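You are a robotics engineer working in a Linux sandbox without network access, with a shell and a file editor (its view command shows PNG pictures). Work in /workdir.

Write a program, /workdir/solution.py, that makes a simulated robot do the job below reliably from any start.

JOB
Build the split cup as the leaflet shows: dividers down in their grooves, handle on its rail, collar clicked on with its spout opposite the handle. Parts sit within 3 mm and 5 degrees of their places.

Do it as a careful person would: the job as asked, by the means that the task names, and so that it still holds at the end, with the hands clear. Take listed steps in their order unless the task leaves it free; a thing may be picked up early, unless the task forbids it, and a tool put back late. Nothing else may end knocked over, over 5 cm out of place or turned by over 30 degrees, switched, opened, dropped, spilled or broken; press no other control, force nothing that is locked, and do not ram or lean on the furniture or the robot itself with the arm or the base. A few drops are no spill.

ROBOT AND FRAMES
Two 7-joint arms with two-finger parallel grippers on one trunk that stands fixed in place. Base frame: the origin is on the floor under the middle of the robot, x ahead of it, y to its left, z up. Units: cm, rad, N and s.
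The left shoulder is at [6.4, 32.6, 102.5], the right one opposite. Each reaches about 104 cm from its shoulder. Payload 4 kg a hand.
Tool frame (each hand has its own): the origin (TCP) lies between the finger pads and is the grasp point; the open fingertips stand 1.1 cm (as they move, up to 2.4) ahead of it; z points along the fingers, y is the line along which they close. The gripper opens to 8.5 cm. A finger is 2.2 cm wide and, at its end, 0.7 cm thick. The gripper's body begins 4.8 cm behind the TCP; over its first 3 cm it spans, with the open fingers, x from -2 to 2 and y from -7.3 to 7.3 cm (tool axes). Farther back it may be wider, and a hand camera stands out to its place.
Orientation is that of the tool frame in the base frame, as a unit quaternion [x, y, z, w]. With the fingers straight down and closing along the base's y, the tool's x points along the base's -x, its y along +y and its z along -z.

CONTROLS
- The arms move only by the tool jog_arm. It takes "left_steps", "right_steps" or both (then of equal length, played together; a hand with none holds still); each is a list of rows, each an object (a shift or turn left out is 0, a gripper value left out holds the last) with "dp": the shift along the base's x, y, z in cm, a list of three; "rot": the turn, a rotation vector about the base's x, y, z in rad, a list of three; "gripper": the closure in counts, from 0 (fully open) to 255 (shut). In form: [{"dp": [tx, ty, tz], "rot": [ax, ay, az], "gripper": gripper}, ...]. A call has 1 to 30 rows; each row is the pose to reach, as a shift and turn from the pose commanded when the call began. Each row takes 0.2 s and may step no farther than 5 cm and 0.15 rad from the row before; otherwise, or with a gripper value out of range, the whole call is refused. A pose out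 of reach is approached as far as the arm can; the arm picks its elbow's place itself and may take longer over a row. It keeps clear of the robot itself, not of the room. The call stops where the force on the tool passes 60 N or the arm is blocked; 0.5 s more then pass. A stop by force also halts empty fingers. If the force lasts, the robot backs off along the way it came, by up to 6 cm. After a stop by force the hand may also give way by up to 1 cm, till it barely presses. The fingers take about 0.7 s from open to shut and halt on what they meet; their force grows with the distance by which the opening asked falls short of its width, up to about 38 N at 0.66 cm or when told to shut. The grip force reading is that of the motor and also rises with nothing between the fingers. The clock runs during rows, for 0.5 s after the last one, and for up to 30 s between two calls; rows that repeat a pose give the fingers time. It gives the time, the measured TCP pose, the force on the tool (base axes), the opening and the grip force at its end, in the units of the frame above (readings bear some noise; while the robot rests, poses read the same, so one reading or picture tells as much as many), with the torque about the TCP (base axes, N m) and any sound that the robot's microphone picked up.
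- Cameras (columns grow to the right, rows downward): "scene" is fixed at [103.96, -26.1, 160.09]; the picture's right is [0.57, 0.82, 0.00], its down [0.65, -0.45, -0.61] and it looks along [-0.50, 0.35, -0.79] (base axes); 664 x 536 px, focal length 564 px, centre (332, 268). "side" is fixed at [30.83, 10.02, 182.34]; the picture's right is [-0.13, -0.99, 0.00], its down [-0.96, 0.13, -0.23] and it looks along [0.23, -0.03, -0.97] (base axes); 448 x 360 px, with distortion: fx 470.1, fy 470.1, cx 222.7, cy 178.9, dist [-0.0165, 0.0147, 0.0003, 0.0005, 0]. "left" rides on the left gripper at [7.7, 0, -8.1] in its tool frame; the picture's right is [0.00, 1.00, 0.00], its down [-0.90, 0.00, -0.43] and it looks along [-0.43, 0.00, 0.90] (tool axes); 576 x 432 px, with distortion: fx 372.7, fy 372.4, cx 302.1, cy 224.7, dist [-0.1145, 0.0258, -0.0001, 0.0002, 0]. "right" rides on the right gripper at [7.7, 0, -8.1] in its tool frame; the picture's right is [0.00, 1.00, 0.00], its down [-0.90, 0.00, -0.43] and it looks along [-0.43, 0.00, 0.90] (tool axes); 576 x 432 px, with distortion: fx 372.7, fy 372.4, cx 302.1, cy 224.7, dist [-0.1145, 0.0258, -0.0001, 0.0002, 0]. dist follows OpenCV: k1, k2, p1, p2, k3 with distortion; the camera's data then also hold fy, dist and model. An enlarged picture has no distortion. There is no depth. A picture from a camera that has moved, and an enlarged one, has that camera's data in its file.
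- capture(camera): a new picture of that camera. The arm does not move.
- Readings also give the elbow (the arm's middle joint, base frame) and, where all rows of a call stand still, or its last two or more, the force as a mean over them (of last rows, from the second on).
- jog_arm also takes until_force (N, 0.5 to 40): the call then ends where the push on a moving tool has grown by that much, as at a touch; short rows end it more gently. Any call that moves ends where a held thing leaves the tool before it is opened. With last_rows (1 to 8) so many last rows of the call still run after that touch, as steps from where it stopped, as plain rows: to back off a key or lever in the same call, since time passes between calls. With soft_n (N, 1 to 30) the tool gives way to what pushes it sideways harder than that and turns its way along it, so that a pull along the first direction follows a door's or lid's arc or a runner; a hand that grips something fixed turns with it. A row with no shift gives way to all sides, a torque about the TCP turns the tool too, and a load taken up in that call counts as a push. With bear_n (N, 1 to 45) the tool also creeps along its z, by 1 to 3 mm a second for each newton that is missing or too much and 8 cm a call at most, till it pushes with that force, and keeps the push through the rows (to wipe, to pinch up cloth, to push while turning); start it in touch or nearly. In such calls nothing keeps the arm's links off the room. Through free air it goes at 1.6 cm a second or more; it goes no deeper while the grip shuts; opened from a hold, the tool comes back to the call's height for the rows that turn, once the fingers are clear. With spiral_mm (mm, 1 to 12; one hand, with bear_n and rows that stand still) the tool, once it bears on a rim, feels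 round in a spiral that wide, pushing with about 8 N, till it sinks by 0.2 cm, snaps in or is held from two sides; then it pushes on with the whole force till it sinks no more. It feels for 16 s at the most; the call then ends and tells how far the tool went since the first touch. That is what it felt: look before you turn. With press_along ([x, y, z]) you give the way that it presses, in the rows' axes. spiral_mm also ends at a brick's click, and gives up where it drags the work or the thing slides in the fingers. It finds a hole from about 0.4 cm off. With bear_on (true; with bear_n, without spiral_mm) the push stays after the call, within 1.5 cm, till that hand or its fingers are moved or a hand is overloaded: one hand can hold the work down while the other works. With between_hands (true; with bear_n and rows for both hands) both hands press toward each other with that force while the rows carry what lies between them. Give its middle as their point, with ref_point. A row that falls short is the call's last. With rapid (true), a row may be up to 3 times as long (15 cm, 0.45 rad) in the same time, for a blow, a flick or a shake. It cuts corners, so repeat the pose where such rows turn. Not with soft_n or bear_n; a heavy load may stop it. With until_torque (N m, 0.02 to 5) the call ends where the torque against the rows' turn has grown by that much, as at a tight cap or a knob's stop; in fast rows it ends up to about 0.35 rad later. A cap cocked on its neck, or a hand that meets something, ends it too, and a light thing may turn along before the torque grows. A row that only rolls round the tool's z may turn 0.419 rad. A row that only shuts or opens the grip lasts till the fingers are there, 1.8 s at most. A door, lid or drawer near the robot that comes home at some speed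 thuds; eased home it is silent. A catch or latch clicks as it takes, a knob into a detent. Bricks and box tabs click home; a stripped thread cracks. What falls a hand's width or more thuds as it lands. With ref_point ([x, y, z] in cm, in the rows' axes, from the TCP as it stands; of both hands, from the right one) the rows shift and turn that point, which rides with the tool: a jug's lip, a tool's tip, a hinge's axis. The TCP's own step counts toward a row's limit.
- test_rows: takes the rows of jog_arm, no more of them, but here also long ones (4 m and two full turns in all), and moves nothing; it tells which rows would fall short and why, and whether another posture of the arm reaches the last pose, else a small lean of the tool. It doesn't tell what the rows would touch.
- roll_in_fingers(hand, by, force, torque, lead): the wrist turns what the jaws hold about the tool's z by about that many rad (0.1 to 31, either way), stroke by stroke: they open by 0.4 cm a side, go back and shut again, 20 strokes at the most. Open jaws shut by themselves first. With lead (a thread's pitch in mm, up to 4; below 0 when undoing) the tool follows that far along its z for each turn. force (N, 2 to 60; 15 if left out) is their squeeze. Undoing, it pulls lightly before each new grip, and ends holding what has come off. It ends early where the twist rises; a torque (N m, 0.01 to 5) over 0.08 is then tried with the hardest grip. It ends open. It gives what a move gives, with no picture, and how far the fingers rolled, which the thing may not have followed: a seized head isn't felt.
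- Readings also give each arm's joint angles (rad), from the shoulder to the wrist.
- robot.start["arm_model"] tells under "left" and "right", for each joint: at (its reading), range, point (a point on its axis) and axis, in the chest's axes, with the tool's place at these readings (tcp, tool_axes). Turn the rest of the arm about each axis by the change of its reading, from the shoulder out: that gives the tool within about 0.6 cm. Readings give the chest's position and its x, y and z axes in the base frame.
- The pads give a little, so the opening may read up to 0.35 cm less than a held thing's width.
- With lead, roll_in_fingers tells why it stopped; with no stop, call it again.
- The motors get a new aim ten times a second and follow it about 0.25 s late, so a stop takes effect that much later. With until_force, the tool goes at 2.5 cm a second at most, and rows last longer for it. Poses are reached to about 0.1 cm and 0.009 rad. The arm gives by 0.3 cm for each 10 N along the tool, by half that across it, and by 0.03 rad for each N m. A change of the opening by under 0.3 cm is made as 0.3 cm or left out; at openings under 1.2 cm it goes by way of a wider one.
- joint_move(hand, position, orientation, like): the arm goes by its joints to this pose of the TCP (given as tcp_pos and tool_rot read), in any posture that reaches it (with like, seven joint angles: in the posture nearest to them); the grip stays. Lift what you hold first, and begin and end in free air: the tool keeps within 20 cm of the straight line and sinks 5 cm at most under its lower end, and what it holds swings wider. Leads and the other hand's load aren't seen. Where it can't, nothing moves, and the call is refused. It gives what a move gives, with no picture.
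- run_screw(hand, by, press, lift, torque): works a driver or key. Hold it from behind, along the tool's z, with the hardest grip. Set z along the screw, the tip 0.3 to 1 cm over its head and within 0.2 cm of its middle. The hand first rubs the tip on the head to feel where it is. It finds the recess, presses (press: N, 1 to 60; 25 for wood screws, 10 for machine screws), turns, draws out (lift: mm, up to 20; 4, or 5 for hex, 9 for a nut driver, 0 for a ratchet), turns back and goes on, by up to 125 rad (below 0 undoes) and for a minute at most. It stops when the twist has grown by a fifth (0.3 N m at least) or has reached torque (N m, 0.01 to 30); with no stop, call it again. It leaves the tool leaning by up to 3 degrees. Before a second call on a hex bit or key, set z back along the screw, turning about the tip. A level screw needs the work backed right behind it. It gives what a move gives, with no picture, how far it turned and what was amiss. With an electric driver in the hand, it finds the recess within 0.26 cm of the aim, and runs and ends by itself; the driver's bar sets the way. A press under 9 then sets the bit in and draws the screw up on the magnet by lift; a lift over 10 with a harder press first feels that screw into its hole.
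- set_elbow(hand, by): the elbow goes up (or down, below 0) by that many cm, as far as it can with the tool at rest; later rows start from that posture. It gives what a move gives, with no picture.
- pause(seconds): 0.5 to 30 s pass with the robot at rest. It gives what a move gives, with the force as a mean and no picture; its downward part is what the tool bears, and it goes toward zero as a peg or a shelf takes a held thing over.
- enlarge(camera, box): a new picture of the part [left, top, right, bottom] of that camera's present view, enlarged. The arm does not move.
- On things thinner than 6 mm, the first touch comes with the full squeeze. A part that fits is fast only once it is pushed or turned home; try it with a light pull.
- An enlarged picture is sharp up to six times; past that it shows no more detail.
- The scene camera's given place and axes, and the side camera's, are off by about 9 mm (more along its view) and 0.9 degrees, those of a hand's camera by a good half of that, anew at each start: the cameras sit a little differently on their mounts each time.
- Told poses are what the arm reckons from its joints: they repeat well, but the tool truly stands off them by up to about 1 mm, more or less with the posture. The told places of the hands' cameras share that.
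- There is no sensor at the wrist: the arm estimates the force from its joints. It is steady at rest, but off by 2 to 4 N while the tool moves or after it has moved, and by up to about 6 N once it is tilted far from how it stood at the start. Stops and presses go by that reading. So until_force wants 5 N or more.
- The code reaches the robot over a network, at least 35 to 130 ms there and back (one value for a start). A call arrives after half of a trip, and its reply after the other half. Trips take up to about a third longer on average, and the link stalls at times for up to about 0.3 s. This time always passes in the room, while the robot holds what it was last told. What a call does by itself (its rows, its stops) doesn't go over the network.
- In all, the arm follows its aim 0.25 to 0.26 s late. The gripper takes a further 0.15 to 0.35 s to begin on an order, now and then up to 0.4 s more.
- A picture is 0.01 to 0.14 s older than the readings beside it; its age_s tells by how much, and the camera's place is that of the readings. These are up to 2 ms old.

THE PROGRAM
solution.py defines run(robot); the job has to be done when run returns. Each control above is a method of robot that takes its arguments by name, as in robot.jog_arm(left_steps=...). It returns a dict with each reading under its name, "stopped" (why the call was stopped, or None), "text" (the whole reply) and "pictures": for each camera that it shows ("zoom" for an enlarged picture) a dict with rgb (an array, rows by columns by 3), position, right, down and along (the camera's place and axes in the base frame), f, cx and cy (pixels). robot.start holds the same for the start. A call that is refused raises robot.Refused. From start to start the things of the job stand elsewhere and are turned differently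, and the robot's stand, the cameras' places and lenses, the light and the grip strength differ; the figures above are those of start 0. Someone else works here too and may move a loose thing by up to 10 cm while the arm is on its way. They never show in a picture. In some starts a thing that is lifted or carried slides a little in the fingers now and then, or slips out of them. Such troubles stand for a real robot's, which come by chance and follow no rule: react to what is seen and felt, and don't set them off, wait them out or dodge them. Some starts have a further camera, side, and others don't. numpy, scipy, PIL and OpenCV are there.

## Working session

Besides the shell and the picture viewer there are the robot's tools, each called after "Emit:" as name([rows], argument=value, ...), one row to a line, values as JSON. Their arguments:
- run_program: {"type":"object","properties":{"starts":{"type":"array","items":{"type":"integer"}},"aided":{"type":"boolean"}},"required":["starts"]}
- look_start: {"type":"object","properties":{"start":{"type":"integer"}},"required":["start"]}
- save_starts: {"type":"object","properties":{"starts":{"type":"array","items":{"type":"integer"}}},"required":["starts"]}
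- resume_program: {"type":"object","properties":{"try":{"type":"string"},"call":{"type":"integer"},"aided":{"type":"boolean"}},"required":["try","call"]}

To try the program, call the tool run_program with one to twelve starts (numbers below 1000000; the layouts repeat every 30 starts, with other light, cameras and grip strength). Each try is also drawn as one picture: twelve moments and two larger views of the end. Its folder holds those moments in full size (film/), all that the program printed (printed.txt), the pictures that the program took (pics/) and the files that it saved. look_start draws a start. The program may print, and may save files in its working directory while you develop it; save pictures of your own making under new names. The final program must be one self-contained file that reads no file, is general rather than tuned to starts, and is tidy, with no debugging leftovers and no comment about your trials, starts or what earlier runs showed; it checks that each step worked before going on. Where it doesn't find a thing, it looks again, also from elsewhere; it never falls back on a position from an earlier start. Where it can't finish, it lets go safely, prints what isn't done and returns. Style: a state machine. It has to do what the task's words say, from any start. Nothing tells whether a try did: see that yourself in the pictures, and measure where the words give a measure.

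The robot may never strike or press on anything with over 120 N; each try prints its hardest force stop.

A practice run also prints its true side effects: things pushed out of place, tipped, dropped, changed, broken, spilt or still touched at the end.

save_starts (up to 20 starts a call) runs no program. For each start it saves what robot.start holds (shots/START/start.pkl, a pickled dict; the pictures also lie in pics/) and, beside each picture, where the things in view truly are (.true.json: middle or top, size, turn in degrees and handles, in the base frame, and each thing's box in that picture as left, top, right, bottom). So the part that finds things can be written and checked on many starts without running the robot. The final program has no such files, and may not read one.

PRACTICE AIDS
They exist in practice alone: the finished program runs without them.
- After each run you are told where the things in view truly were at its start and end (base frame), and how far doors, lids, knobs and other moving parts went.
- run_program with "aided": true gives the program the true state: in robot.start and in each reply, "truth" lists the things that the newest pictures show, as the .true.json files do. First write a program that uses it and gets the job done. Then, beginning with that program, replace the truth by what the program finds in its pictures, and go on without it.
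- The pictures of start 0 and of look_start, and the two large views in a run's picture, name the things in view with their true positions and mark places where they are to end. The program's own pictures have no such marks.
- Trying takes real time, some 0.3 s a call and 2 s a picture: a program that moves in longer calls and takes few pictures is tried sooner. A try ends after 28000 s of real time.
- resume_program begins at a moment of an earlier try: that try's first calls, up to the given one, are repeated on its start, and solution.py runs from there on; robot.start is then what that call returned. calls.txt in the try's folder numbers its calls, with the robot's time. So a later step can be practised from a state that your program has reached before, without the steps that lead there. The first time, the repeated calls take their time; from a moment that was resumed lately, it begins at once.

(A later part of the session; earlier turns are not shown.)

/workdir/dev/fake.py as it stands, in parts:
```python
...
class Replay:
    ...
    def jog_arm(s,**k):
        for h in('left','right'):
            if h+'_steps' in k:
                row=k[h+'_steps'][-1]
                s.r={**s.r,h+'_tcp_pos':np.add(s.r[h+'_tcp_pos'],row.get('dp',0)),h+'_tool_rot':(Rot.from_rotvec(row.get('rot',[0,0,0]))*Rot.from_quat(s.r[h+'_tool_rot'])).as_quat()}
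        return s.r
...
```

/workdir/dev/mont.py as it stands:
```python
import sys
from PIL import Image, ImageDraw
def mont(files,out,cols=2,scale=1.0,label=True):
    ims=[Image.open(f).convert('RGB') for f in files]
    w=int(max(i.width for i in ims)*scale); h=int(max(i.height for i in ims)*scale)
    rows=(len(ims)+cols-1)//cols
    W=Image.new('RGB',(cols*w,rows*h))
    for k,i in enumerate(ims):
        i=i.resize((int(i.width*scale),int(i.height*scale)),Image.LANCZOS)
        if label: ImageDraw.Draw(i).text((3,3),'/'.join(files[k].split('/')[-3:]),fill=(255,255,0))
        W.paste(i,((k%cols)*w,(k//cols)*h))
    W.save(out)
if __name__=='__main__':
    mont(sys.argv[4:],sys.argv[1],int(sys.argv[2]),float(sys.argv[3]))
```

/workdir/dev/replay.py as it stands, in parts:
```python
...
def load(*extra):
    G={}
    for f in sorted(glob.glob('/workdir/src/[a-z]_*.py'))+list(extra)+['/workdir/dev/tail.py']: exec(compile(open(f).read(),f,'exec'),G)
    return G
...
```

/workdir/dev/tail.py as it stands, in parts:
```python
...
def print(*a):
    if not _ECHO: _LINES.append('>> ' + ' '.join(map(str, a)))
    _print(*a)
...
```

```bash
cd /workdir; for r in 021_start30 021_start13; do echo == $r; grep -v "coarse\| view " runs/$r/notes.txt | cut -c1-210 | awk '/locate handle/{p=1} p' | head -70; done
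```

```text
== 021_start30
[235] STATE locate handle t 334.2
[245] loose handle [(0.96), (0.26), (0.12), (0.23)] [ 55.35 -15.03  76.84] yaw -79.8 tilt 0.1 <off [-0.07  0.09 -0.05] 0.2 true tilt 0>
[245] STATE pick handle t 346.4
[245] plan right 0.0 grasp t [2.3  0.   4.95] r [  0. 180.   0.] goal [54.6   2.17 77.46] yaw -112.0 tilt 0.0
[250] before grasp 0.96 t [-0.07 -0.05 -0.01] r [-0.04  0.05 -0.18] <off [-0.13  0.15 -0.06] 0.0 true tilt 0>
[253] gripped 1.59 32.0 [-1.7  0.2  0.6]
[254] lifted 1.59 [-1.4  0.4 -2.9]
[254] STATE align handle t 357.8
[263] cup 0.69 t [-0.07 -0.12 -0.03] r [-0.    0.   -0.34] <off [-0.11  0.04  0.05] -0.3 true tilt 0>
[263] held 0.99 moved t [-0.06 -0.    0.17] r [-0.01  0.65 -0.33] to seat t [0.09 0.12 8.22] r [-0.09  0.3  -0.17] <off [-0.05  0.17 -0.06] 0.5 true tilt 0>
[267] cup 0.76 t [ 0.    0.   -0.01] r [-0.    0.    0.05] <off [-0.11  0.03  0.05] -0.3 true tilt 0>
[267] held 0.95 moved t [-0.01 -0.   -0.02] r [-0.07 -0.01 -0.13] to seat t [ 0.36 -0.05  5.58] r [-0.16  0.29 -0.35] <off [-0.11  0.17 -0.  ] 0.4 true tilt 0>
[270] cup 0.73 t [-0.02 -0.01 -0.01] r [-0.    0.   -0.02] <off [-0.11  0.05  0.04] -0.3 true tilt 0>
[270] held 0.99 moved t [-0.03 -0.03 -0.  ] r [0.03 0.14 0.05] to seat t [0.09 0.05 5.6 ] r [0.29 0.01 0.3 ] <off [-0.11  0.12  0.02] -0.0 true tilt 1>
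[271] STATE insert handle t 374.4
[272] lower 3.8200000000000003 False t [ 0.09 -0.02  3.72] r [0.19 0.07 0.3 ] [-1.9  1.6  1.3] [-0.12 -0.04  0.38]
[273] lower -0.3 False t [ 0.03  0.02 -0.05] r [0.22 0.33 0.3 ] [-2.8 -0.1  6.3] [-0.17 -0.03  0.25]
[275] STATE check handle t 383.3
[277] cup 0.64 t [ 0.07 -0.03  0.03] r [-0.   -0.    0.16] <off [-0.17  0.1   0.07] -0.2 true tilt 0>
[277] check [(0.98), (0.98), (0.97)] t [-0.06  0.04 -0.06] r [ 0.06  1.19 -0.19] <off [-0.03  0.15 -0.04] -0.3 true tilt 1>
[277] STATE choose handle t 383.3
[277] STATE locate collar t 383.3
[285] loose collar [(0.94)] [ 67.85 -20.12  76.66] yaw 155.6 tilt 8.8 <off [-0.04  0.1  -0.09] 0.6 true tilt 9>
[285] STATE pick collar t 393.4
[285] plan right 0.64 grasp t [-3.89  1.77  4.26] r [142.39  99.7  -12.46] goal [56.35  6.93 83.32] yaw 67.8 tilt 0.0
[290] before grasp 0.87 t [0.05 0.04 0.09] r [-0.04 -0.1  -0.09] <off [-0.08  0.08  0.01] 0.5 true tilt 9>
[293] gripped 0.48 28.8 [-2.  -0.1  0.6]
[294] lifted 0.48 [-1.4  0.8 -2. ]
[294] STATE align collar t 411.3
[304] cup 0.8 t [ 0.06  0.07 -0.01] r [ 0.    0.   -0.02] <off [-0.13  0.02  0.06] -0.2 true tilt 0>
[304] held 0.81 moved t [-0.03 -0.    0.07] r [-0.5  -0.24  1.09] to seat t [-0.13  0.07  4.24] r [-0.47 -0.27  1.16] <off [-0.09  0.06  0.07] -0.0 true tilt 0>
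[308] cup 0.47 t [-0.19 -0.21  0.2 ] r [0.   0.   0.34] <off [-0.25  0.27  0.25] 0.2 true tilt 0>
[308] held 0.79 moved t [-0.03  0.11  0.11] r [ 0.15  0.32 -0.37] to seat t [-0.3  -0.09  1.59] r [-0.13  0.43 -0.57] <off [-0.19  0.09  0.2 ] -0.4 true tilt 0>
[311] cup 0.51 t [0.02 0.04 0.02] r [ 0.    0.   -0.04] <off [-0.22  0.23  0.28] 0.1 true tilt 0>
[311] held 0.76 moved t [ 0.03 -0.02  0.04] r [-0.29 -0.04  0.08] to seat t [-0.1  -0.02  1.71] r [0.06 0.1  0.08] <off [-0.17  0.06  0.15] 0.2 true tilt 0>
[312] STATE insert collar t 432.8
[313] lower -0.2 True t [-0.05 -0.02  0.05] r [0.06 0.1  0.08] [-1.3  0.7  1.7] [-0.02 -0.05  0.11]
[315] STATE check collar t 439.2
[317] cup 0.57 t [ 0.07  0.06 -0.22] r [-0.   0.  -0.1] <off [-0.1   0.04  0.06] 0.0 true tilt 0>
[317] check [(0.88), (0.43), (0.3)] t [ 0.04 -0.02  0.11] r [ 0.3  -0.21  0.69] <off [-0.1   0.1   0.04] 0.7 true tilt 0>
[317] STATE press collar t 439.2
[324]    ! jog_arm ['heard: snap']
[324] pressed left t [0.02 0.06 0.56] r [-1.16 -0.1   0.14] [-4.4  1.5 16.2]
[325]    ! jog_arm ['stopped in row 2 (left hand): the held thing left the tool; the commanded pose is now the measured one']
>> setback in press: the left arm did not get to [56.  7. 91.]
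[325] STATE recover collar t 456.2
[327] STATE survey collar t 458.7
[350] rim 0.2929581105709076 [57.8   6.6  84.51] (array([-0.86, -0.03,  0.51]), (23.27618995257709))
[350] table 76.01263511643711 edge 49.04608059485531 foot 72.04608059485531
[350] STATE measure_cup collar t 482.9
>> setback in measure_cup: the cup is not where it was
[355] STATE recover collar t 489.2
[357] STATE survey collar t 490.9
[379] rim 0.27134838700294495 [57.6   6.8  84.51] (array([-0.86, -0.03,  0.51]), (23.27618995257709))
[379] table 76.01263511643711 edge 49.04608059485531 foot 72.04608059485531
[379] STATE measure_cup collar t 511.4
>> setback in measure_cup: the cup is not where it was
[384] STATE recover collar t 517.8
[386] STATE survey collar t 519.6
[409] rim 0.2900466322898865 [57.8   6.6  84.51] (array([-0.86, -0.03,  0.51]), (23.27618995257709))
[409] table 76.01263511643711 edge 49.04608059485531 foot 72.04608059485531
[409] STATE measure_cup collar t 540.9
>> setback in measure_cup: the cup is not where it was
[414] STATE recover collar t 547.4
[416] STATE survey collar t 549.9
[438] rim 0.3059830963611603 [57.8   6.8  84.51] (array([-0.86, -0.03,  0.51]), (23.27618995257709))
[438] table 76.01263511643711 edge 49.04608059485531 foot 72.04608059485531
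[438] STATE measure_cup collar t 568.4
>> setback in measure_cup: the cup is not where it was
[443] STATE recover collar t 575.7
== 021_start13
[236] STATE locate handle t 346.3
[245] loose handle [(0.2), (0.2), (0.37), (0.29)] [ 57.93 -10.16  77.7 ] yaw 84.5 tilt 97.3 <off [ 1.65 -0.2  -2.01] -177.5 true tilt 0>
>> setback in locate: the handle is not where it was
[245] STATE recover handle t 357.0
[247] STATE survey handle t 359.1
[271] rim 0.4417828321456909 [61.8   4.6  84.44] (array([-0.86, -0.01,  0.5 ]), (28.69854590809755))
[271] table 75.93685772782837 edge 53.854940891104825 foot 77.25494089110482
[271] STATE measure_cup handle t 385.7
[282] mount left t [ 0.09 -0.08  0.14] r [-0.12 -0.44  0.09] 0.76 [61.7   4.75 75.93] yaw -114.4 tilt 0.0 <off [-0.04 -0.06 -0.02] -0.4 true tilt 0>
[282] STATE choose handle t 395.6
[282] STATE locate handle t 395.6
[290] loose handle [(0.2), (0.17), (0.98), (0.19)] [59.08 -6.96 76.76] yaw -98.1 tilt 0.2 <off [-0.03  0.05 -0.14] -0.1 true tilt 0>
[290] STATE pick handle t 415.9
[290] plan right 0.0 grasp t [2.3  0.   4.95] r [  0. 180.   0.] goal [59.61  0.16 77.36] yaw -114.4 tilt 0.0
[294] before grasp 0.96 t [-0.04 -0.02  0.03] r [-0.03  0.01 -0.1 ] <off [-0.05  0.09 -0.11] -0.2 true tilt 0>
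[297] gripped 1.61 31.6 [-0.2  0.5  1.9]
[298] lifted 1.61 [ 0.  -1.  -1.9]
[298] STATE align handle t 426.9
[306] cup 0.67 t [-0.05 -0.1   0.02] r [-0.    0.    0.15] <off [-0.11  0.02  0.  ] -0.3 true tilt 0>
[306] held 0.97 moved t [-0.02  0.01  0.19] r [ 0.17  0.23 -0.73] to seat t [-0.02  0.06  8.17] r [ 0.13  0.39 -1.19] <off [-0.09  0.17 -0.06] 0.5 true tilt 0>
[310] cup 0.7 t [ 0.01 -0.01 -0.01] r [-0.    0.   -0.03] <off [-0.12  0.02 -0.01] -0.3 true tilt 0>
[310] held 0.99 moved t [ 0.   -0.03 -0.03] r [0.13 0.08 0.21] to seat t [ 0.29 -0.02  5.52] r [ 0.11  0.43 -0.22] <off [-0.09  0.11 -0.12] 0.5 true tilt 0>
[313] cup 0.72 t [0.01 0.01 0.01] r [-0.    0.    0.03] <off [-0.12  0.   -0.  ] -0.3 true tilt 0>
[313] held 0.97 moved t [ 0.03  0.03 -0.  ] r [ 0.08 -0.18 -0.08] to seat t [-0.02 -0.03  5.56] r [-0.19  0.08 -0.33] <off [-0.04  0.09 -0.06] 0.4 true tilt 0>
[314] STATE insert handle t 440.0
[315] lower 3.8200000000000003 False t [-0.01 -0.08  3.74] r [-0.19  0.08 -0.33] [ 0.8  0.1 -0.2] [0.24 0.1  0.22]
[316] lower -0.3 False t [-0.08 -0.05 -0.05] r [-0.03  0.12 -0.33] [-1.6  0.3  4.1] [0.12 0.2  0.08]
[318] STATE check handle t 449.2
[320] cup 0.62 t [-0.08 -0.04 -0.02] r [ 0.    0.   -0.11] <off [-0.12  0.09 -0.02] 0.6 true tilt 0>
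[320] check [(0.97), (0.96), (0.97)] t [-0.05 -0.01 -0.04] r [-0.03  1.04 -0.33] <off [-0.04  0.15 -0.12] 0.3 true tilt 1>
[320] STATE choose handle t 449.2
[320] STATE locate collar t 449.2
[329] loose collar [(0.92)] [ 61.9  -26.13  76.83] yaw 5.5 tilt 0.1 <off [-0.13  0.06 -0.05] 0.5 true tilt 0>
[329] STATE pick collar t 460.1
[329] plan right 0.06 grasp t [-4.26  0.    4.1 ] r [-127.28 -127.28   -0.  ] goal [61.62  4.91 83.23] yaw 65.6 tilt 0.0
[333] before grasp 0.86 t [0.01 0.04 0.01] r [0.04 0.02 0.05] <off [-0.12  0.1  -0.04] 0.6 true tilt 0>
[336] gripped 0.48 29.1 [-1.3 -0.3  0.3]
[337] lifted 0.48 [ 2.  -0.8 -1.6]
[337] STATE align collar t 471.5
[347] cup 0.78 t [0.04 0.01 0.  ] r [-0.    0.   -0.24] <off [-0.13  0.05 -0.02] 0.4 true tilt 0>
[347] held 0.88 moved t [-0.08 -0.02 -0.02] r [ 0.11  0.17 -1.19] to seat t [-0.01 -0.07  4.2 ] r [ 0.05 -0.08 -0.78] <off [-0.11  0.   -0.05] -0.4 true tilt 0>
[351] cup 0.72 t [-0.02 -0.03 -0.01] r [0.   0.   0.15] <off [-0.15  0.08 -0.03] 0.5 true tilt 0>
[351] held 0.89 moved t [0.02 0.01 0.01] r [-0.02 -0.04  0.09] to seat t [-0.03 -0.11  1.73] r [ 0.11  0.02 -0.15] <off [-0.12  0.01 -0.13] 0.4 true tilt 0>
[352] STATE insert collar t 491.0
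[353] lower -0.2 False t [ 0.05 -0.08  0.15] r [-0.07 -0.25 -0.15] [0.4 1.  4.9] [-0.03  0.21  0.07]
[355] STATE check collar t 497.4
[357] cup 0.59 t [ 0.07  0.05 -0.06] r [ 0.    0.   -0.04] <off [-0.13 -0.01 -0.1 ] 0.5 true tilt 0>
[357] check [(0.89), (0.57), (0.31)] t [ 0.1  -0.01  0.17] r [ 0.13 -0.08 -0.23] <off [-0.13  0.07 -0.05] 0.2 true tilt 0>
[357] STATE press collar t 497.4
[365]    ! jog_arm ['heard: snap']
[365] pressed left t [ 0.09 -0.02  0.52] r [-0.38  0.17 -0.12] [-4.9  0.9 15. ]
[367] untangle right [-0.89  0.06 -0.5   1.69  0.03  1.39  2.3 ]
[371] STATE check collar t 527.0
[373] cup 0.26 t [0.13 0.31 0.26] r [0.   0.   0.83] <off [-0.7   0.14  0.16] 0.3 true tilt 0>
>> setback in check: the cup has been moved
[373] STATE recover collar t 527.0
[375] STATE survey collar t 530.2
[403] rim 0.30949005484580994 [63.2   4.4  84.43] (array([-0.86, -0.01,  0.5 ]), (28.69854590809755))
[403] table 75.93205102417002 edge 54.25215119465156 foot 77.25215119465156
[403] STATE measure_cup collar t 560.1
>> setback in measure_cup: the cup is not where it was
[408] STATE recover collar t 566.7
[410] STATE survey collar t 568.4
[432] rim 0.2744798958301544 [63.4   4.   84.43] (array([-0.86, -0.01,  0.5 ]), (28.69854590809755))
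[432] table 75.93205102417002 edge 54.25215119465156 foot 77.25215119465156
[432] STATE measure_cup collar t 587.3
>> setback in measure_cup: the cup is not where it was
[437] STATE recover collar t 594.7
[439] STATE survey collar t 597.9
[461] rim 0.2944137454032898 [63.4   4.2  84.43] (array([-0.86, -0.01,  0.5 ]), (28.69854590809755))
```

View /workdir/runs/021_start30/film.png

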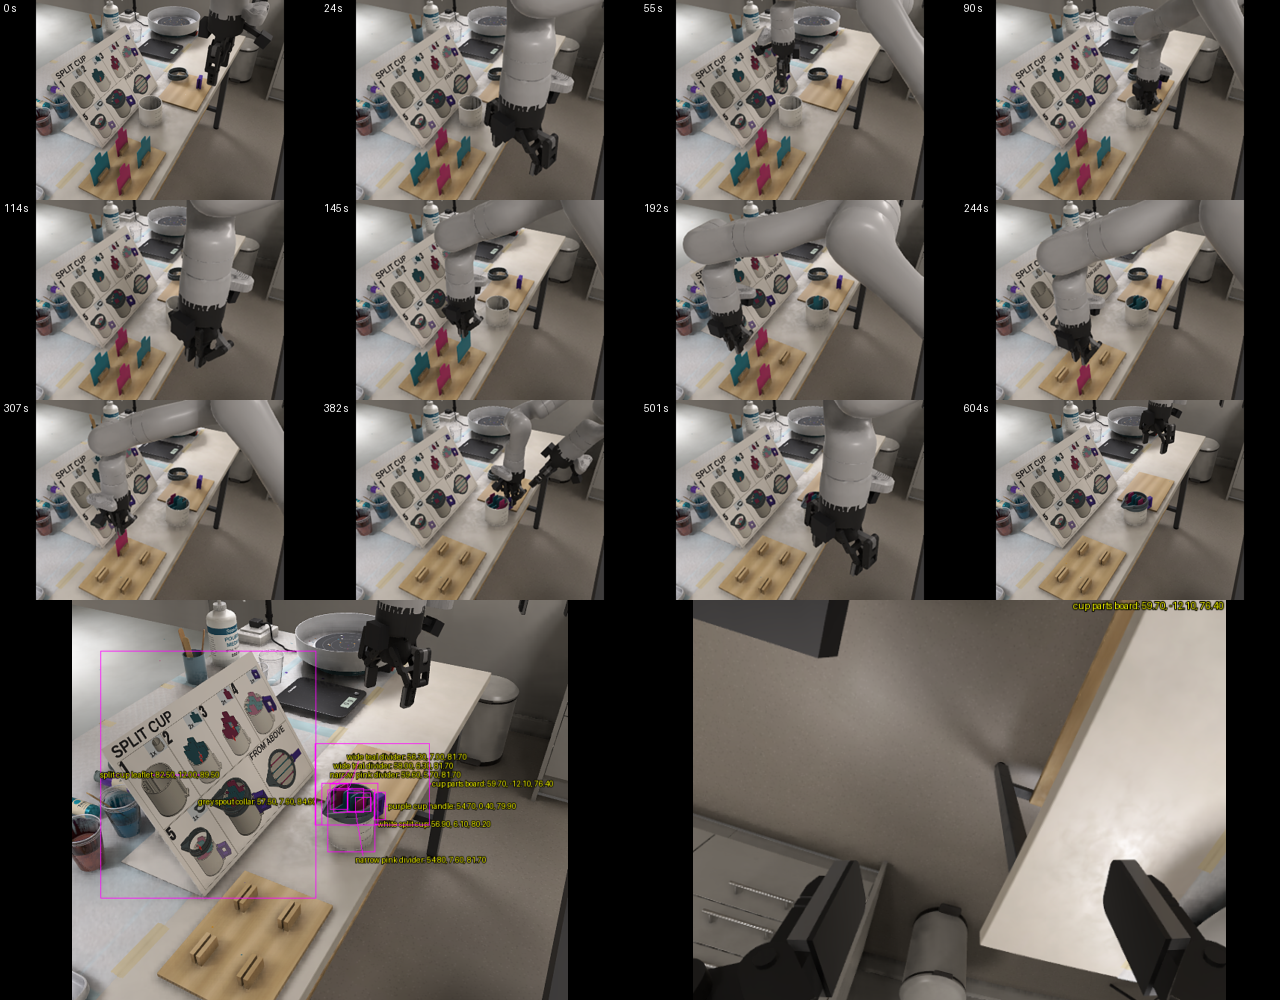

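```bash
cd /workdir && python3 - <<'E'
import pickle,numpy as np
for run,rng in (('021_start30',range(319,328)),('021_start13',range(360,372))):
    st,log=pickle.load(open(f'runs/{run}/rec.pkl','rb'))
    for n in rng:
        name,kw,r=log[n-1]
        if name!='jog_arm': continue
        T={t['name'][-6:]:(t['centre'],t.get('tilt')) for t in r.get('truth',[]) if 'collar' in t['name'] or t['name']=='white split cup'}
        h='left'
        print(n,name,{k:(v[-1] if isinstance(v,list) else v) for k,v in kw.items()}.get('until_force'),r['t'],r[h+'_tcp_pos'],r[h+'_finger_gap'],r[h+'_gripper_force'],r[h+'_wrist_force'],r[h+'_wrist_torque'],r['stopped'],T)
    print(log[rng[5]-1][2]['text'])
E
```

```text
319 jog_arm None 444.5 [36.62, 9.93, 101.08] 8.48 0.1 [-1.2, -0.8, 1.4] [0.12, -0.01, 0.02] None {'it cup': ([56.2, 6.4, 80.2], 0), 'collar': ([56.8, 7.8, 84.7], 0)}
320 jog_arm None 446.8 [36.52, 9.88, 100.98] 7.88 0.1 [-1.5, -0.8, 1.1] [0.13, -0.07, 0.01] None {'it cup': ([56.2, 6.4, 80.2], 0), 'collar': ([56.8, 7.8, 84.7], 0)}
322 jog_arm None 449.9 [56.35, 6.98, 89.27] 7.88 0.0 [-0.9, -2.5, 1.9] [0.26, -0.1, 0.14] None {'it cup': ([56.2, 6.4, 80.2], 0), 'collar': ([56.8, 7.8, 84.7], 0)}
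323 jog_arm None 450.8 [56.28, 6.96, 87.79] 7.88 0.0 [-2.2, -1.0, 2.3] [0.08, -0.18, 0.22] None {'it cup': ([56.2, 6.4, 80.2], 0), 'collar': ([56.8, 7.8, 84.7], 0)}
324 jog_arm 35 455.3 [56.25, 6.98, 86.63] 8.44 9.3 [-4.4, 1.5, 16.2] [0.15, 0.42, 0.14] None {'it cup': ([56.7, 6.2, 80.2], 0), 'collar': ([57.2, 7.7, 84.6], 0)}
325 jog_arm None 456.2 [56.3, 6.97, 91.05] 7.68 0.0 [-1.0, -1.4, 0.4] [0.17, -0.03, 0.04] stopped in row 2 (left hand): the held thing left the tool; the commanded pose is now the measured one {'it cup': ([56.9, 6.1, 80.2], 0), 'collar': ([57.5, 7.6, 84.6], 0)}
326 jog_arm None 457.2 [56.32, 6.99, 93.0] 7.96 0.1 [-2.0, -1.8, -0.1] [0.24, -0.23, -0.01] None {'it cup': ([56.9, 6.1, 80.2], 0), 'collar': ([57.5, 7.6, 84.6], 0)}
327 jog_arm None 458.7 [56.3, 6.99, 92.96] 7.96 0.1 [-2.0, -2.1, 0.3] [0.27, -0.24, -0.01] None {'it cup': ([56.9, 6.1, 80.2], 0), 'collar': ([57.5, 7.6, 84.6], 0)}
t: 455.3
left_tcp_pos: [56.25, 6.98, 86.63]
left_tool_rot: [-0.558, 0.829, 0.009, -0.005]
left_wrist_force: [-4.4, 1.5, 16.2]
left_wrist_torque: [0.15, 0.42, 0.14]
left_finger_gap: 8.44
left_gripper_force: 9.3
left_joint angles: [-2.288, -0.922, -2.267, 1.265, -0.686, 1.281, 1.976]
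left_elbow: [27.11, 6.51, 127.51]
right_tcp_pos: [36.0, -45.97, 107.94]
right_tool_rot: [0.575, 0.818, -0.002, 0.001]
right_wrist_force: [-0.8, 1.6, -0.2]
right_wrist_torque: [-0.19, 0.19, 0.09]
right_finger_gap: 1.4
right_gripper_force: 0.0
right_joint angles: [-0.602, 0.049, -0.206, 1.703, 0.014, 1.389, 2.311]
right_elbow: [7.3, -34.5, 144.5]
left joints allow a turn about the tool's z of: [1.396, -5.236]
chest position: [-0.03, -0.01, 102.49]
chest axes: [[1.0, 0.0, 0.0003], [0.0, 1.0, 0.0001], [-0.0003, -0.0001, 1.0]]
heard: snap
360 jog_arm None 503.4 [49.03, 15.93, 99.06] 7.92 0.1 [-0.1, -0.7, -0.9] [0.07, -0.15, 0.05] None {'it cup': ([61.5, 4.3, 80.2], 0), 'collar': ([62.2, 5.7, 84.7], 0)}
362 jog_arm None 508.2 [56.2, 9.59, 93.35] 7.92 0.2 [0.4, -0.7, 0.5] [0.25, -0.08, -0.06] None {'it cup': ([61.5, 4.3, 80.2], 0), 'collar': ([62.2, 5.7, 84.7], 0)}
363 jog_arm None 511.8 [61.58, 4.87, 89.14] 7.92 0.1 [-0.3, -0.3, 1.1] [0.1, -0.15, 0.04] None {'it cup': ([61.5, 4.3, 80.2], 0), 'collar': ([62.2, 5.7, 84.7], 0)}
364 jog_arm None 512.5 [61.6, 4.82, 87.69] 7.92 0.0 [-0.1, -0.4, 0.2] [0.1, -0.18, 0.05] None {'it cup': ([61.5, 4.3, 80.2], 0), 'collar': ([62.2, 5.7, 84.7], 0)}
365 jog_arm 35 516.8 [61.58, 4.72, 86.52] 8.09 11.6 [-4.9, 0.9, 15.0] [0.27, -0.03, -0.09] None {'it cup': ([62.5, 3.7, 80.2], 0), 'collar': ([63.1, 5.1, 84.6], 0)}
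366 jog_arm None 517.8 [61.61, 4.83, 91.18] 7.87 0.2 [0.6, 0.7, -3.2] [-0.06, 0.12, -0.03] None {'it cup': ([62.3, 3.9, 80.2], 0), 'collar': ([62.9, 5.3, 84.6], 0)}
367 jog_arm None 519.8 [61.62, 4.83, 91.15] 7.87 0.1 [0.6, 0.7, -2.8] [-0.05, 0.11, -0.01] None {'it cup': ([62.3, 3.9, 80.2], 0), 'collar': ([62.9, 5.3, 84.6], 0)}
368 jog_arm None 520.9 [61.62, 4.83, 91.15] 7.87 0.0 [0.5, 0.7, -3.0] [-0.05, 0.11, -0.02] None {'it cup': ([62.3, 3.9, 80.2], 0), 'collar': ([62.9, 5.3, 84.6], 0)}
371 jog_arm None 527.0 [61.62, 4.83, 91.17] 7.87 0.0 [0.7, -0.6, -2.1] [0.11, 0.09, -0.02] None {'it cup': ([62.3, 3.9, 80.2], 0), 'collar': ([62.9, 5.3, 84.6], 0)}
t: 516.8
left_tcp_pos: [61.58, 4.72, 86.52]
left_tool_rot: [-0.542, 0.841, 0.002, -0.003]
left_wrist_force: [-4.9, 0.9, 15.0]
left_wrist_torque: [0.27, -0.03, -0.09]
left_finger_gap: 8.09
left_gripper_force: 11.6
left_joint angles: [0.19, 1.014, -0.716, 1.002, 0.607, 1.318, 1.199]
left_elbow: [41.01, 27.0, 125.12]
right_tcp_pos: [36.01, -46.05, 108.07]
right_tool_rot: [0.574, 0.819, 0.002, 0.001]
right_wrist_force: [0.3, 0.0, -0.3]
right_wrist_torque: [0.09, 0.05, 0.0]
right_finger_gap: 1.39
right_gripper_force: 0.1
right_joint angles: [-0.887, 0.061, -0.497, 1.693, 0.026, 1.391, 2.302]
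right_elbow: [7.02, -35.1, 144.51]
left joints allow a turn about the tool's z of: [2.094, -4.887]
chest position: [-0.03, 0.0, 102.47]
chest axes: [[1.0, 0.0, 0.0004], [0.0, 1.0, 0.0], [-0.0004, 0.0, 1.0]]
heard: snap
```

```bash
cd /workdir && cat > solution.py <<'E'
def run(robot):
    def show(r):
        T={t['name'][-6:]:(t['centre'],t.get('tilt'),t.get('foot_top_z')) for t in r.get('truth',[]) if 'collar' in t['name'] or t['name']=='white split cup'}
        print(r['right_tcp_pos'],r['right_finger_gap'],r['right_wrist_force'],r['right_wrist_torque'],r['stopped'],[l for l in r['text'].split('\n') if 'heard' in l or 'command' in l],T)
    r=robot.jog_arm(right_steps=[{'dp':[0,0,-.25*k]} for k in range(1,7)]); show(r); print(list(r))
    for i in range(14):
        r=robot.jog_arm(right_steps=[{'dp':[0,0,-.15]}]*2); show(r)
        if r['right_wrist_force'][2]>50 or r['stopped']: break
    r=robot.jog_arm(right_steps=[{'dp':[0,0,.15*(i+1)]}]*2); show(r)
    r=robot.jog_arm(right_steps=[{'gripper':215}]*3); show(r)
    r=robot.jog_arm(right_steps=[{'dp':[0,0,k]} for k in (1,2,3,4)]); show(r)
E
sed -n '351,354p' runs/021_start13/calls.txt | cut -c1-150
```

```text
351 489.8 s enlarge
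352 491.0 s jog_arm
353 494.2 s jog_arm
354 496.2 s jog_arm
```

Emit:
resume_program(try="runs/021_start13", call=352, aided=true)

```text
start 13: the program ran to its end; ended at 511 s after 18 calls; force stops 0; side effects: none; picture: runs/022_start13/film.png
truly, at the start (base frame, cm): white split cup middle [69.6, -0.1, 80.2], turned -97.0 degrees; narrow pink divider middle [61.7, 31.6, 82.2], turned -90.0 degrees; wide teal divider middle [61.7, 20.0, 82.2], turned -90.0 degrees; wide teal divider middle [70.2, 31.6, 82.2], turned -90.0 degrees; narrow pink divider middle [70.2, 20.0, 82.2], turned -90.0 degrees; purple cup handle middle [58.9, -8.6, 79.4], turned -98.0 degrees; grey spout collar middle [63.0, -26.1, 78.2], turned -175.0 degrees; divider stand middle [65.7, 25.8, 77.6], turned -90.0 degrees; cup parts board middle [67.2, -20.5, 76.4], turned -90.0 degrees
truly, at the end (base frame, cm): white split cup middle [61.5, 4.3, 80.2], turned -114.0 degrees; narrow pink divider middle [64.1, 3.7, 81.7], turned -114.0 degrees; wide teal divider middle [62.6, 4.3, 81.7], turned -114.0 degrees; wide teal divider middle [60.9, 5.1, 81.7], turned 66.0 degrees; narrow pink divider middle [59.3, 5.8, 81.7], turned -114.0 degrees; purple cup handle middle [59.0, -1.3, 79.9], turned -114.0 degrees; grey spout collar middle [62.2, 5.7, 84.7], turned -115.0 degrees; cup parts board middle [67.2, -20.5, 76.4], turned -90.0 degrees; split cup leaflet middle [87.5, 2.0, 89.5], turned -90.0 degrees; divider stand middle [65.6, 25.8, 77.6], turned -90.0 degrees; berry stir stick middle [102.3, -1.9, 83.1], turned -171.0 degrees; berry paint cup middle [102.6, -3.8, 80.6], turned -90.0 degrees; violet stir stick middle [103.3, 7.5, 83.1], turned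 161.0 degrees
.07, -0.13, 0.07] None [] {'it cup': ([61.5, 4.3, 80.2], 0, [76.0, 84.5]), 'collar': ([62.2, 5.7, 84.7], 0, [83.4, 86.1])}
[60.01, 1.02, 87.41] 0.48 [-2.7, -0.1, 6.3] [0.01, -0.25, 0.1] None [] {'it cup': ([61.5, 4.3, 80.2], 0, [76.0, 84.5]), 'collar': ([62.2, 5.7, 84.7], 1, [83.3, 86.2])}
[60.01, 1.02, 87.39] 0.48 [-2.9, 0.0, 7.1] [0.0, -0.23, 0.09] None [] {'it cup': ([61.6, 4.3, 80.2], 0, [76.0, 84.5]), 'collar': ([62.2, 5.7, 84.7], 2, [83.3, 86.2])}
[60.02, 1.02, 87.39] 0.48 [-3.7, -0.6, 10.1] [-0.04, -0.21, 0.08] None [] {'it cup': ([61.6, 4.3, 80.2], 0, [76.0, 84.5]), 'collar': ([62.2, 5.7, 84.7], 2, [83.3, 86.2])}
[60.01, 1.02, 87.38] 0.48 [-2.3, 0.0, 11.1] [-0.04, -0.2, 0.11] None [] {'it cup': ([61.6, 4.3, 80.2], 0, [76.0, 84.5]), 'collar': ([62.2, 5.7, 84.8], 2, [83.3, 86.2])}
[60.02, 1.02, 87.38] 0.48 [-3.0, -0.5, 13.8] [-0.05, -0.16, 0.09] None [] {'it cup': ([61.6, 4.3, 80.2], 0, [76.0, 84.5]), 'collar': ([62.2, 5.7, 84.8], 2, [83.3, 86.2])}
[60.02, 1.03, 87.38] 0.48 [-3.3, -1.0, 15.1] [-0.04, -0.17, 0.09] None [] {'it cup': ([61.6, 4.4, 80.2], 0, [76.0, 84.5]), 'collar': ([62.2, 5.8, 84.8], 2, [83.3, 86.2])}
[60.03, 1.04, 87.38] 0.48 [-4.0, -1.4, 17.8] [-0.08, -0.11, 0.07] None [] {'it cup': ([61.6, 4.4, 80.2], 0, [76.0, 84.5]), 'collar': ([62.3, 5.8, 84.7], 2, [83.3, 86.2])}
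[60.04, 1.04, 87.38] 0.48 [-4.3, -0.6, 18.9] [-0.07, -0.09, 0.07] None [] {'it cup': ([61.6, 4.4, 80.2], 0, [76.0, 84.5]), 'collar': ([62.3, 5.8, 84.8], 2, [83.3, 86.2])}
[60.06, 1.05, 87.38] 0.48 [-5.2, -1.2, 21.7] [-0.03, -0.09, 0.09] None [] {'it cup': ([61.6, 4.4, 80.2], 0, [76.0, 84.5]), 'collar': ([62.3, 5.8, 84.7], 2, [83.3, 86.2])}
[60.1, 1.05, 87.35] 0.48 [-5.5, -1.6, 23.1] [-0.07, -0.06, 0.1] None [] {'it cup': ([61.6, 4.4, 80.2], 0, [76.0, 84.5]), 'collar': ([62.3, 5.8, 84.7], 2, [83.3, 86.2])}
[60.12, 1.06, 87.35] 0.48 [-6.3, -2.2, 25.7] [-0.04, -0.04, 0.11] None [] {'it cup': ([61.6, 4.4, 80.2], 0, [76.0, 84.5]), 'collar': ([62.3, 5.8, 84.7], 2, [83.3, 86.2])}
[59.96, 0.98, 87.57] 0.48 [-1.1, -0.1, -1.4] [0.12, 0.01, 0.12] None [] {'it cup': ([61.5, 4.3, 80.2], 0, [76.0, 84.5]), 'collar': ([62.2, 5.7, 84.9], 1, [83.5, 86.3])}
[59.96, 0.98, 87.56] 1.27 [-1.0, 0.1, -1.2] [0.13, 0.01, 0.08] None [] {'it cup': ([61.5, 4.3, 80.2], 0, [76.0, 84.5]), 'collar': ([62.2, 5.7, 84.7], 0, [83.4, 86.0])}
[59.95, 0.97, 91.63] 1.27 [-1.7, 0.6, -1.8] [-0.02, -0.15, 0.01] None [] {'it cup': ([61.5, 4.3, 80.2], 0, [76.0, 84.5]), 'collar': ([62.2, 5.7, 84.7], 0, [83.4, 86.0])}
```

```bash
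cd /workdir && cat > solution.py <<'E'
def run(robot):
    def show(r):
        T=[(t['centre'],t.get('tilt')) for t in r.get('truth',[]) if 'collar' in t['name'] or t['name']=='white split cup']
        print(r['left_tcp_pos'],r['left_finger_gap'],r['left_gripper_force'],r['left_wrist_force'],r['stopped'],[l for l in r['text'].split('\n') if 'heard' in l or 'command' in l],T)
    for i in range(16):
        r=robot.jog_arm(left_steps=[{'dp':[0,0,-.15]}]*2); show(r)
        if i in (2,6,9,12): robot.capture(camera='left')
        if r['left_wrist_force'][2]>50 or r['stopped']: break
    print([k for k in r if not k.startswith(('left','right'))])
E
```

```text
(no output)
```

Emit:
resume_program(try="runs/021_start13", call=364, aided=true)

```text
start 13: the program ran to its end; ended at 525 s after 13 calls; force stops 0; side effects: none; picture: runs/023_start13/film.png
truly, at the start (base frame, cm): white split cup middle [69.6, -0.1, 80.2], turned -97.0 degrees; narrow pink divider middle [61.7, 31.6, 82.2], turned -90.0 degrees; wide teal divider middle [61.7, 20.0, 82.2], turned -90.0 degrees; wide teal divider middle [70.2, 31.6, 82.2], turned -90.0 degrees; narrow pink divider middle [70.2, 20.0, 82.2], turned -90.0 degrees; purple cup handle middle [58.9, -8.6, 79.4], turned -98.0 degrees; grey spout collar middle [63.0, -26.1, 78.2], turned -175.0 degrees; divider stand middle [65.7, 25.8, 77.6], turned -90.0 degrees; cup parts board middle [67.2, -20.5, 76.4], turned -90.0 degrees
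truly, at the end (base frame, cm): white split cup middle [61.8, 4.2, 80.2], turned -115.0 degrees; narrow pink divider middle [64.4, 3.6, 81.7], turned -115.0 degrees; wide teal divider middle [62.9, 4.3, 81.7], turned -115.0 degrees; wide teal divider middle [61.2, 5.0, 81.7], turned 65.0 degrees; narrow pink divider middle [59.6, 5.7, 81.7], turned -115.0 degrees; purple cup handle middle [59.2, -1.4, 79.9], turned -115.0 degrees; grey spout collar middle [62.5, 5.6, 84.6], turned -115.0 degrees; divider stand middle [65.6, 25.8, 77.6], turned -90.0 degrees; split cup leaflet middle [87.5, 2.0, 89.5], turned -90.0 degrees; cup parts board middle [67.2, -20.5, 76.4], turned -90.0 degrees; berry stir stick middle [102.3, -1.9, 83.1], turned -171.0 degrees; violet stir stick middle [103.3, 7.5, 83.1], turned 161.0 degrees; teal paint cup middle [102.1, 15.4, 80.6], turned -90.0 degrees; berry paint cup middle [102.6, -3.8, 80.6], turned -90.0 degrees; teal stir stick middle [102.3, 17.4, 83.1], turned 176.0 degrees
[61.55, 4.86, 87.57] 7.92 0.0 [-0.5, -0.7, -0.1] None [] [([61.5, 4.3, 80.2], 0), ([62.2, 5.7, 84.7], 0)]
[61.58, 4.85, 87.42] 7.92 0.2 [-0.6, -1.5, 0.7] None [] [([61.5, 4.3, 80.2], 0), ([62.2, 5.7, 84.7], 0)]
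[61.61, 4.82, 87.32] 7.92 1.2 [-1.2, -1.2, 2.1] None [] [([61.5, 4.3, 80.2], 0), ([62.2, 5.7, 84.7], 0)]
[61.62, 4.81, 87.3] 7.97 0.5 [-1.8, -1.1, 4.1] None [] [([61.5, 4.3, 80.2], 0), ([62.2, 5.7, 84.7], 0)]
[61.63, 4.8, 87.28] 7.97 1.9 [-2.2, -0.8, 5.2] None [] [([61.5, 4.3, 80.2], 0), ([62.2, 5.7, 84.7], 0)]
[61.59, 4.83, 87.12] 8.33 2.0 [-0.7, -0.8, 5.6] None [] [([61.5, 4.3, 80.2], 0), ([62.2, 5.7, 84.7], 0)]
[61.64, 4.8, 87.21] 7.85 4.5 [-3.3, -0.8, 7.0] None ['heard: snap'] [([61.5, 4.3, 80.2], 0), ([62.2, 5.7, 84.6], 0)]
[61.65, 4.79, 87.2] 7.85 4.7 [-4.2, 0.5, 9.6] None [] [([61.5, 4.3, 80.2], 0), ([62.2, 5.7, 84.6], 0)]
[61.64, 4.8, 87.2] 7.87 5.5 [-3.1, -0.7, 10.5] None [] [([61.5, 4.3, 80.2], 0), ([62.2, 5.7, 84.6], 0)]
[61.48, 4.85, 87.24] 7.56 3.8 [-4.0, -0.9, 6.3] stopped in row 2 (left hand): the held thing left the tool; the commanded pose is now the measured one ['stopped in row 2 (left hand): the held thing left the tool; the commanded pose is now the measured one'] [([61.8, 4.2, 80.2], 0), ([62.5, 5.6, 84.6], 0)]
['stopped', 'text', 't', 'chest position', 'chest axes', 'stopped in row 2 (left hand)', 'truth', 'pictures']
```

```bash
cd /workdir && cat runs/023_start13/printed.txt; ls runs/023_start13/pics | tail; python3 dev/mont.py /tmp/m.png 2 1.3 $(ls runs/023_start13/pics/*left.png | tail -4)
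```

```text
[61.55, 4.86, 87.57] 7.92 0.0 [-0.5, -0.7, -0.1] None [] [([61.5, 4.3, 80.2], 0), ([62.2, 5.7, 84.7], 0)]
[61.58, 4.85, 87.42] 7.92 0.2 [-0.6, -1.5, 0.7] None [] [([61.5, 4.3, 80.2], 0), ([62.2, 5.7, 84.7], 0)]
[61.61, 4.82, 87.32] 7.92 1.2 [-1.2, -1.2, 2.1] None [] [([61.5, 4.3, 80.2], 0), ([62.2, 5.7, 84.7], 0)]
[61.62, 4.81, 87.3] 7.97 0.5 [-1.8, -1.1, 4.1] None [] [([61.5, 4.3, 80.2], 0), ([62.2, 5.7, 84.7], 0)]
[61.63, 4.8, 87.28] 7.97 1.9 [-2.2, -0.8, 5.2] None [] [([61.5, 4.3, 80.2], 0), ([62.2, 5.7, 84.7], 0)]
[61.59, 4.83, 87.12] 8.33 2.0 [-0.7, -0.8, 5.6] None [] [([61.5, 4.3, 80.2], 0), ([62.2, 5.7, 84.7], 0)]
[61.64, 4.8, 87.21] 7.85 4.5 [-3.3, -0.8, 7.0] None ['heard: snap'] [([61.5, 4.3, 80.2], 0), ([62.2, 5.7, 84.6], 0)]
[61.65, 4.79, 87.2] 7.85 4.7 [-4.2, 0.5, 9.6] None [] [([61.5, 4.3, 80.2], 0), ([62.2, 5.7, 84.6], 0)]
[61.64, 4.8, 87.2] 7.87 5.5 [-3.1, -0.7, 10.5] None [] [([61.5, 4.3, 80.2], 0), ([62.2, 5.7, 84.6], 0)]
[61.48, 4.85, 87.24] 7.56 3.8 [-4.0, -0.9, 6.3] stopped in row 2 (left hand): the held thing left the tool; the commanded pose is now the measured one ['stopped in row 2 (left hand): the held thing left the tool; the commanded pose is now the measured one'] [([61.8, 4.2, 80.2], 0), ([62.5, 5.6, 84.6], 0)]
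['stopped', 'text', 't', 'chest position', 'chest axes', 'stopped in row 2 (left hand)', 'truth', 'pictures']
412_left.json
412_left.png
418_left.json
418_left.png
422_left.json
422_left.png
```

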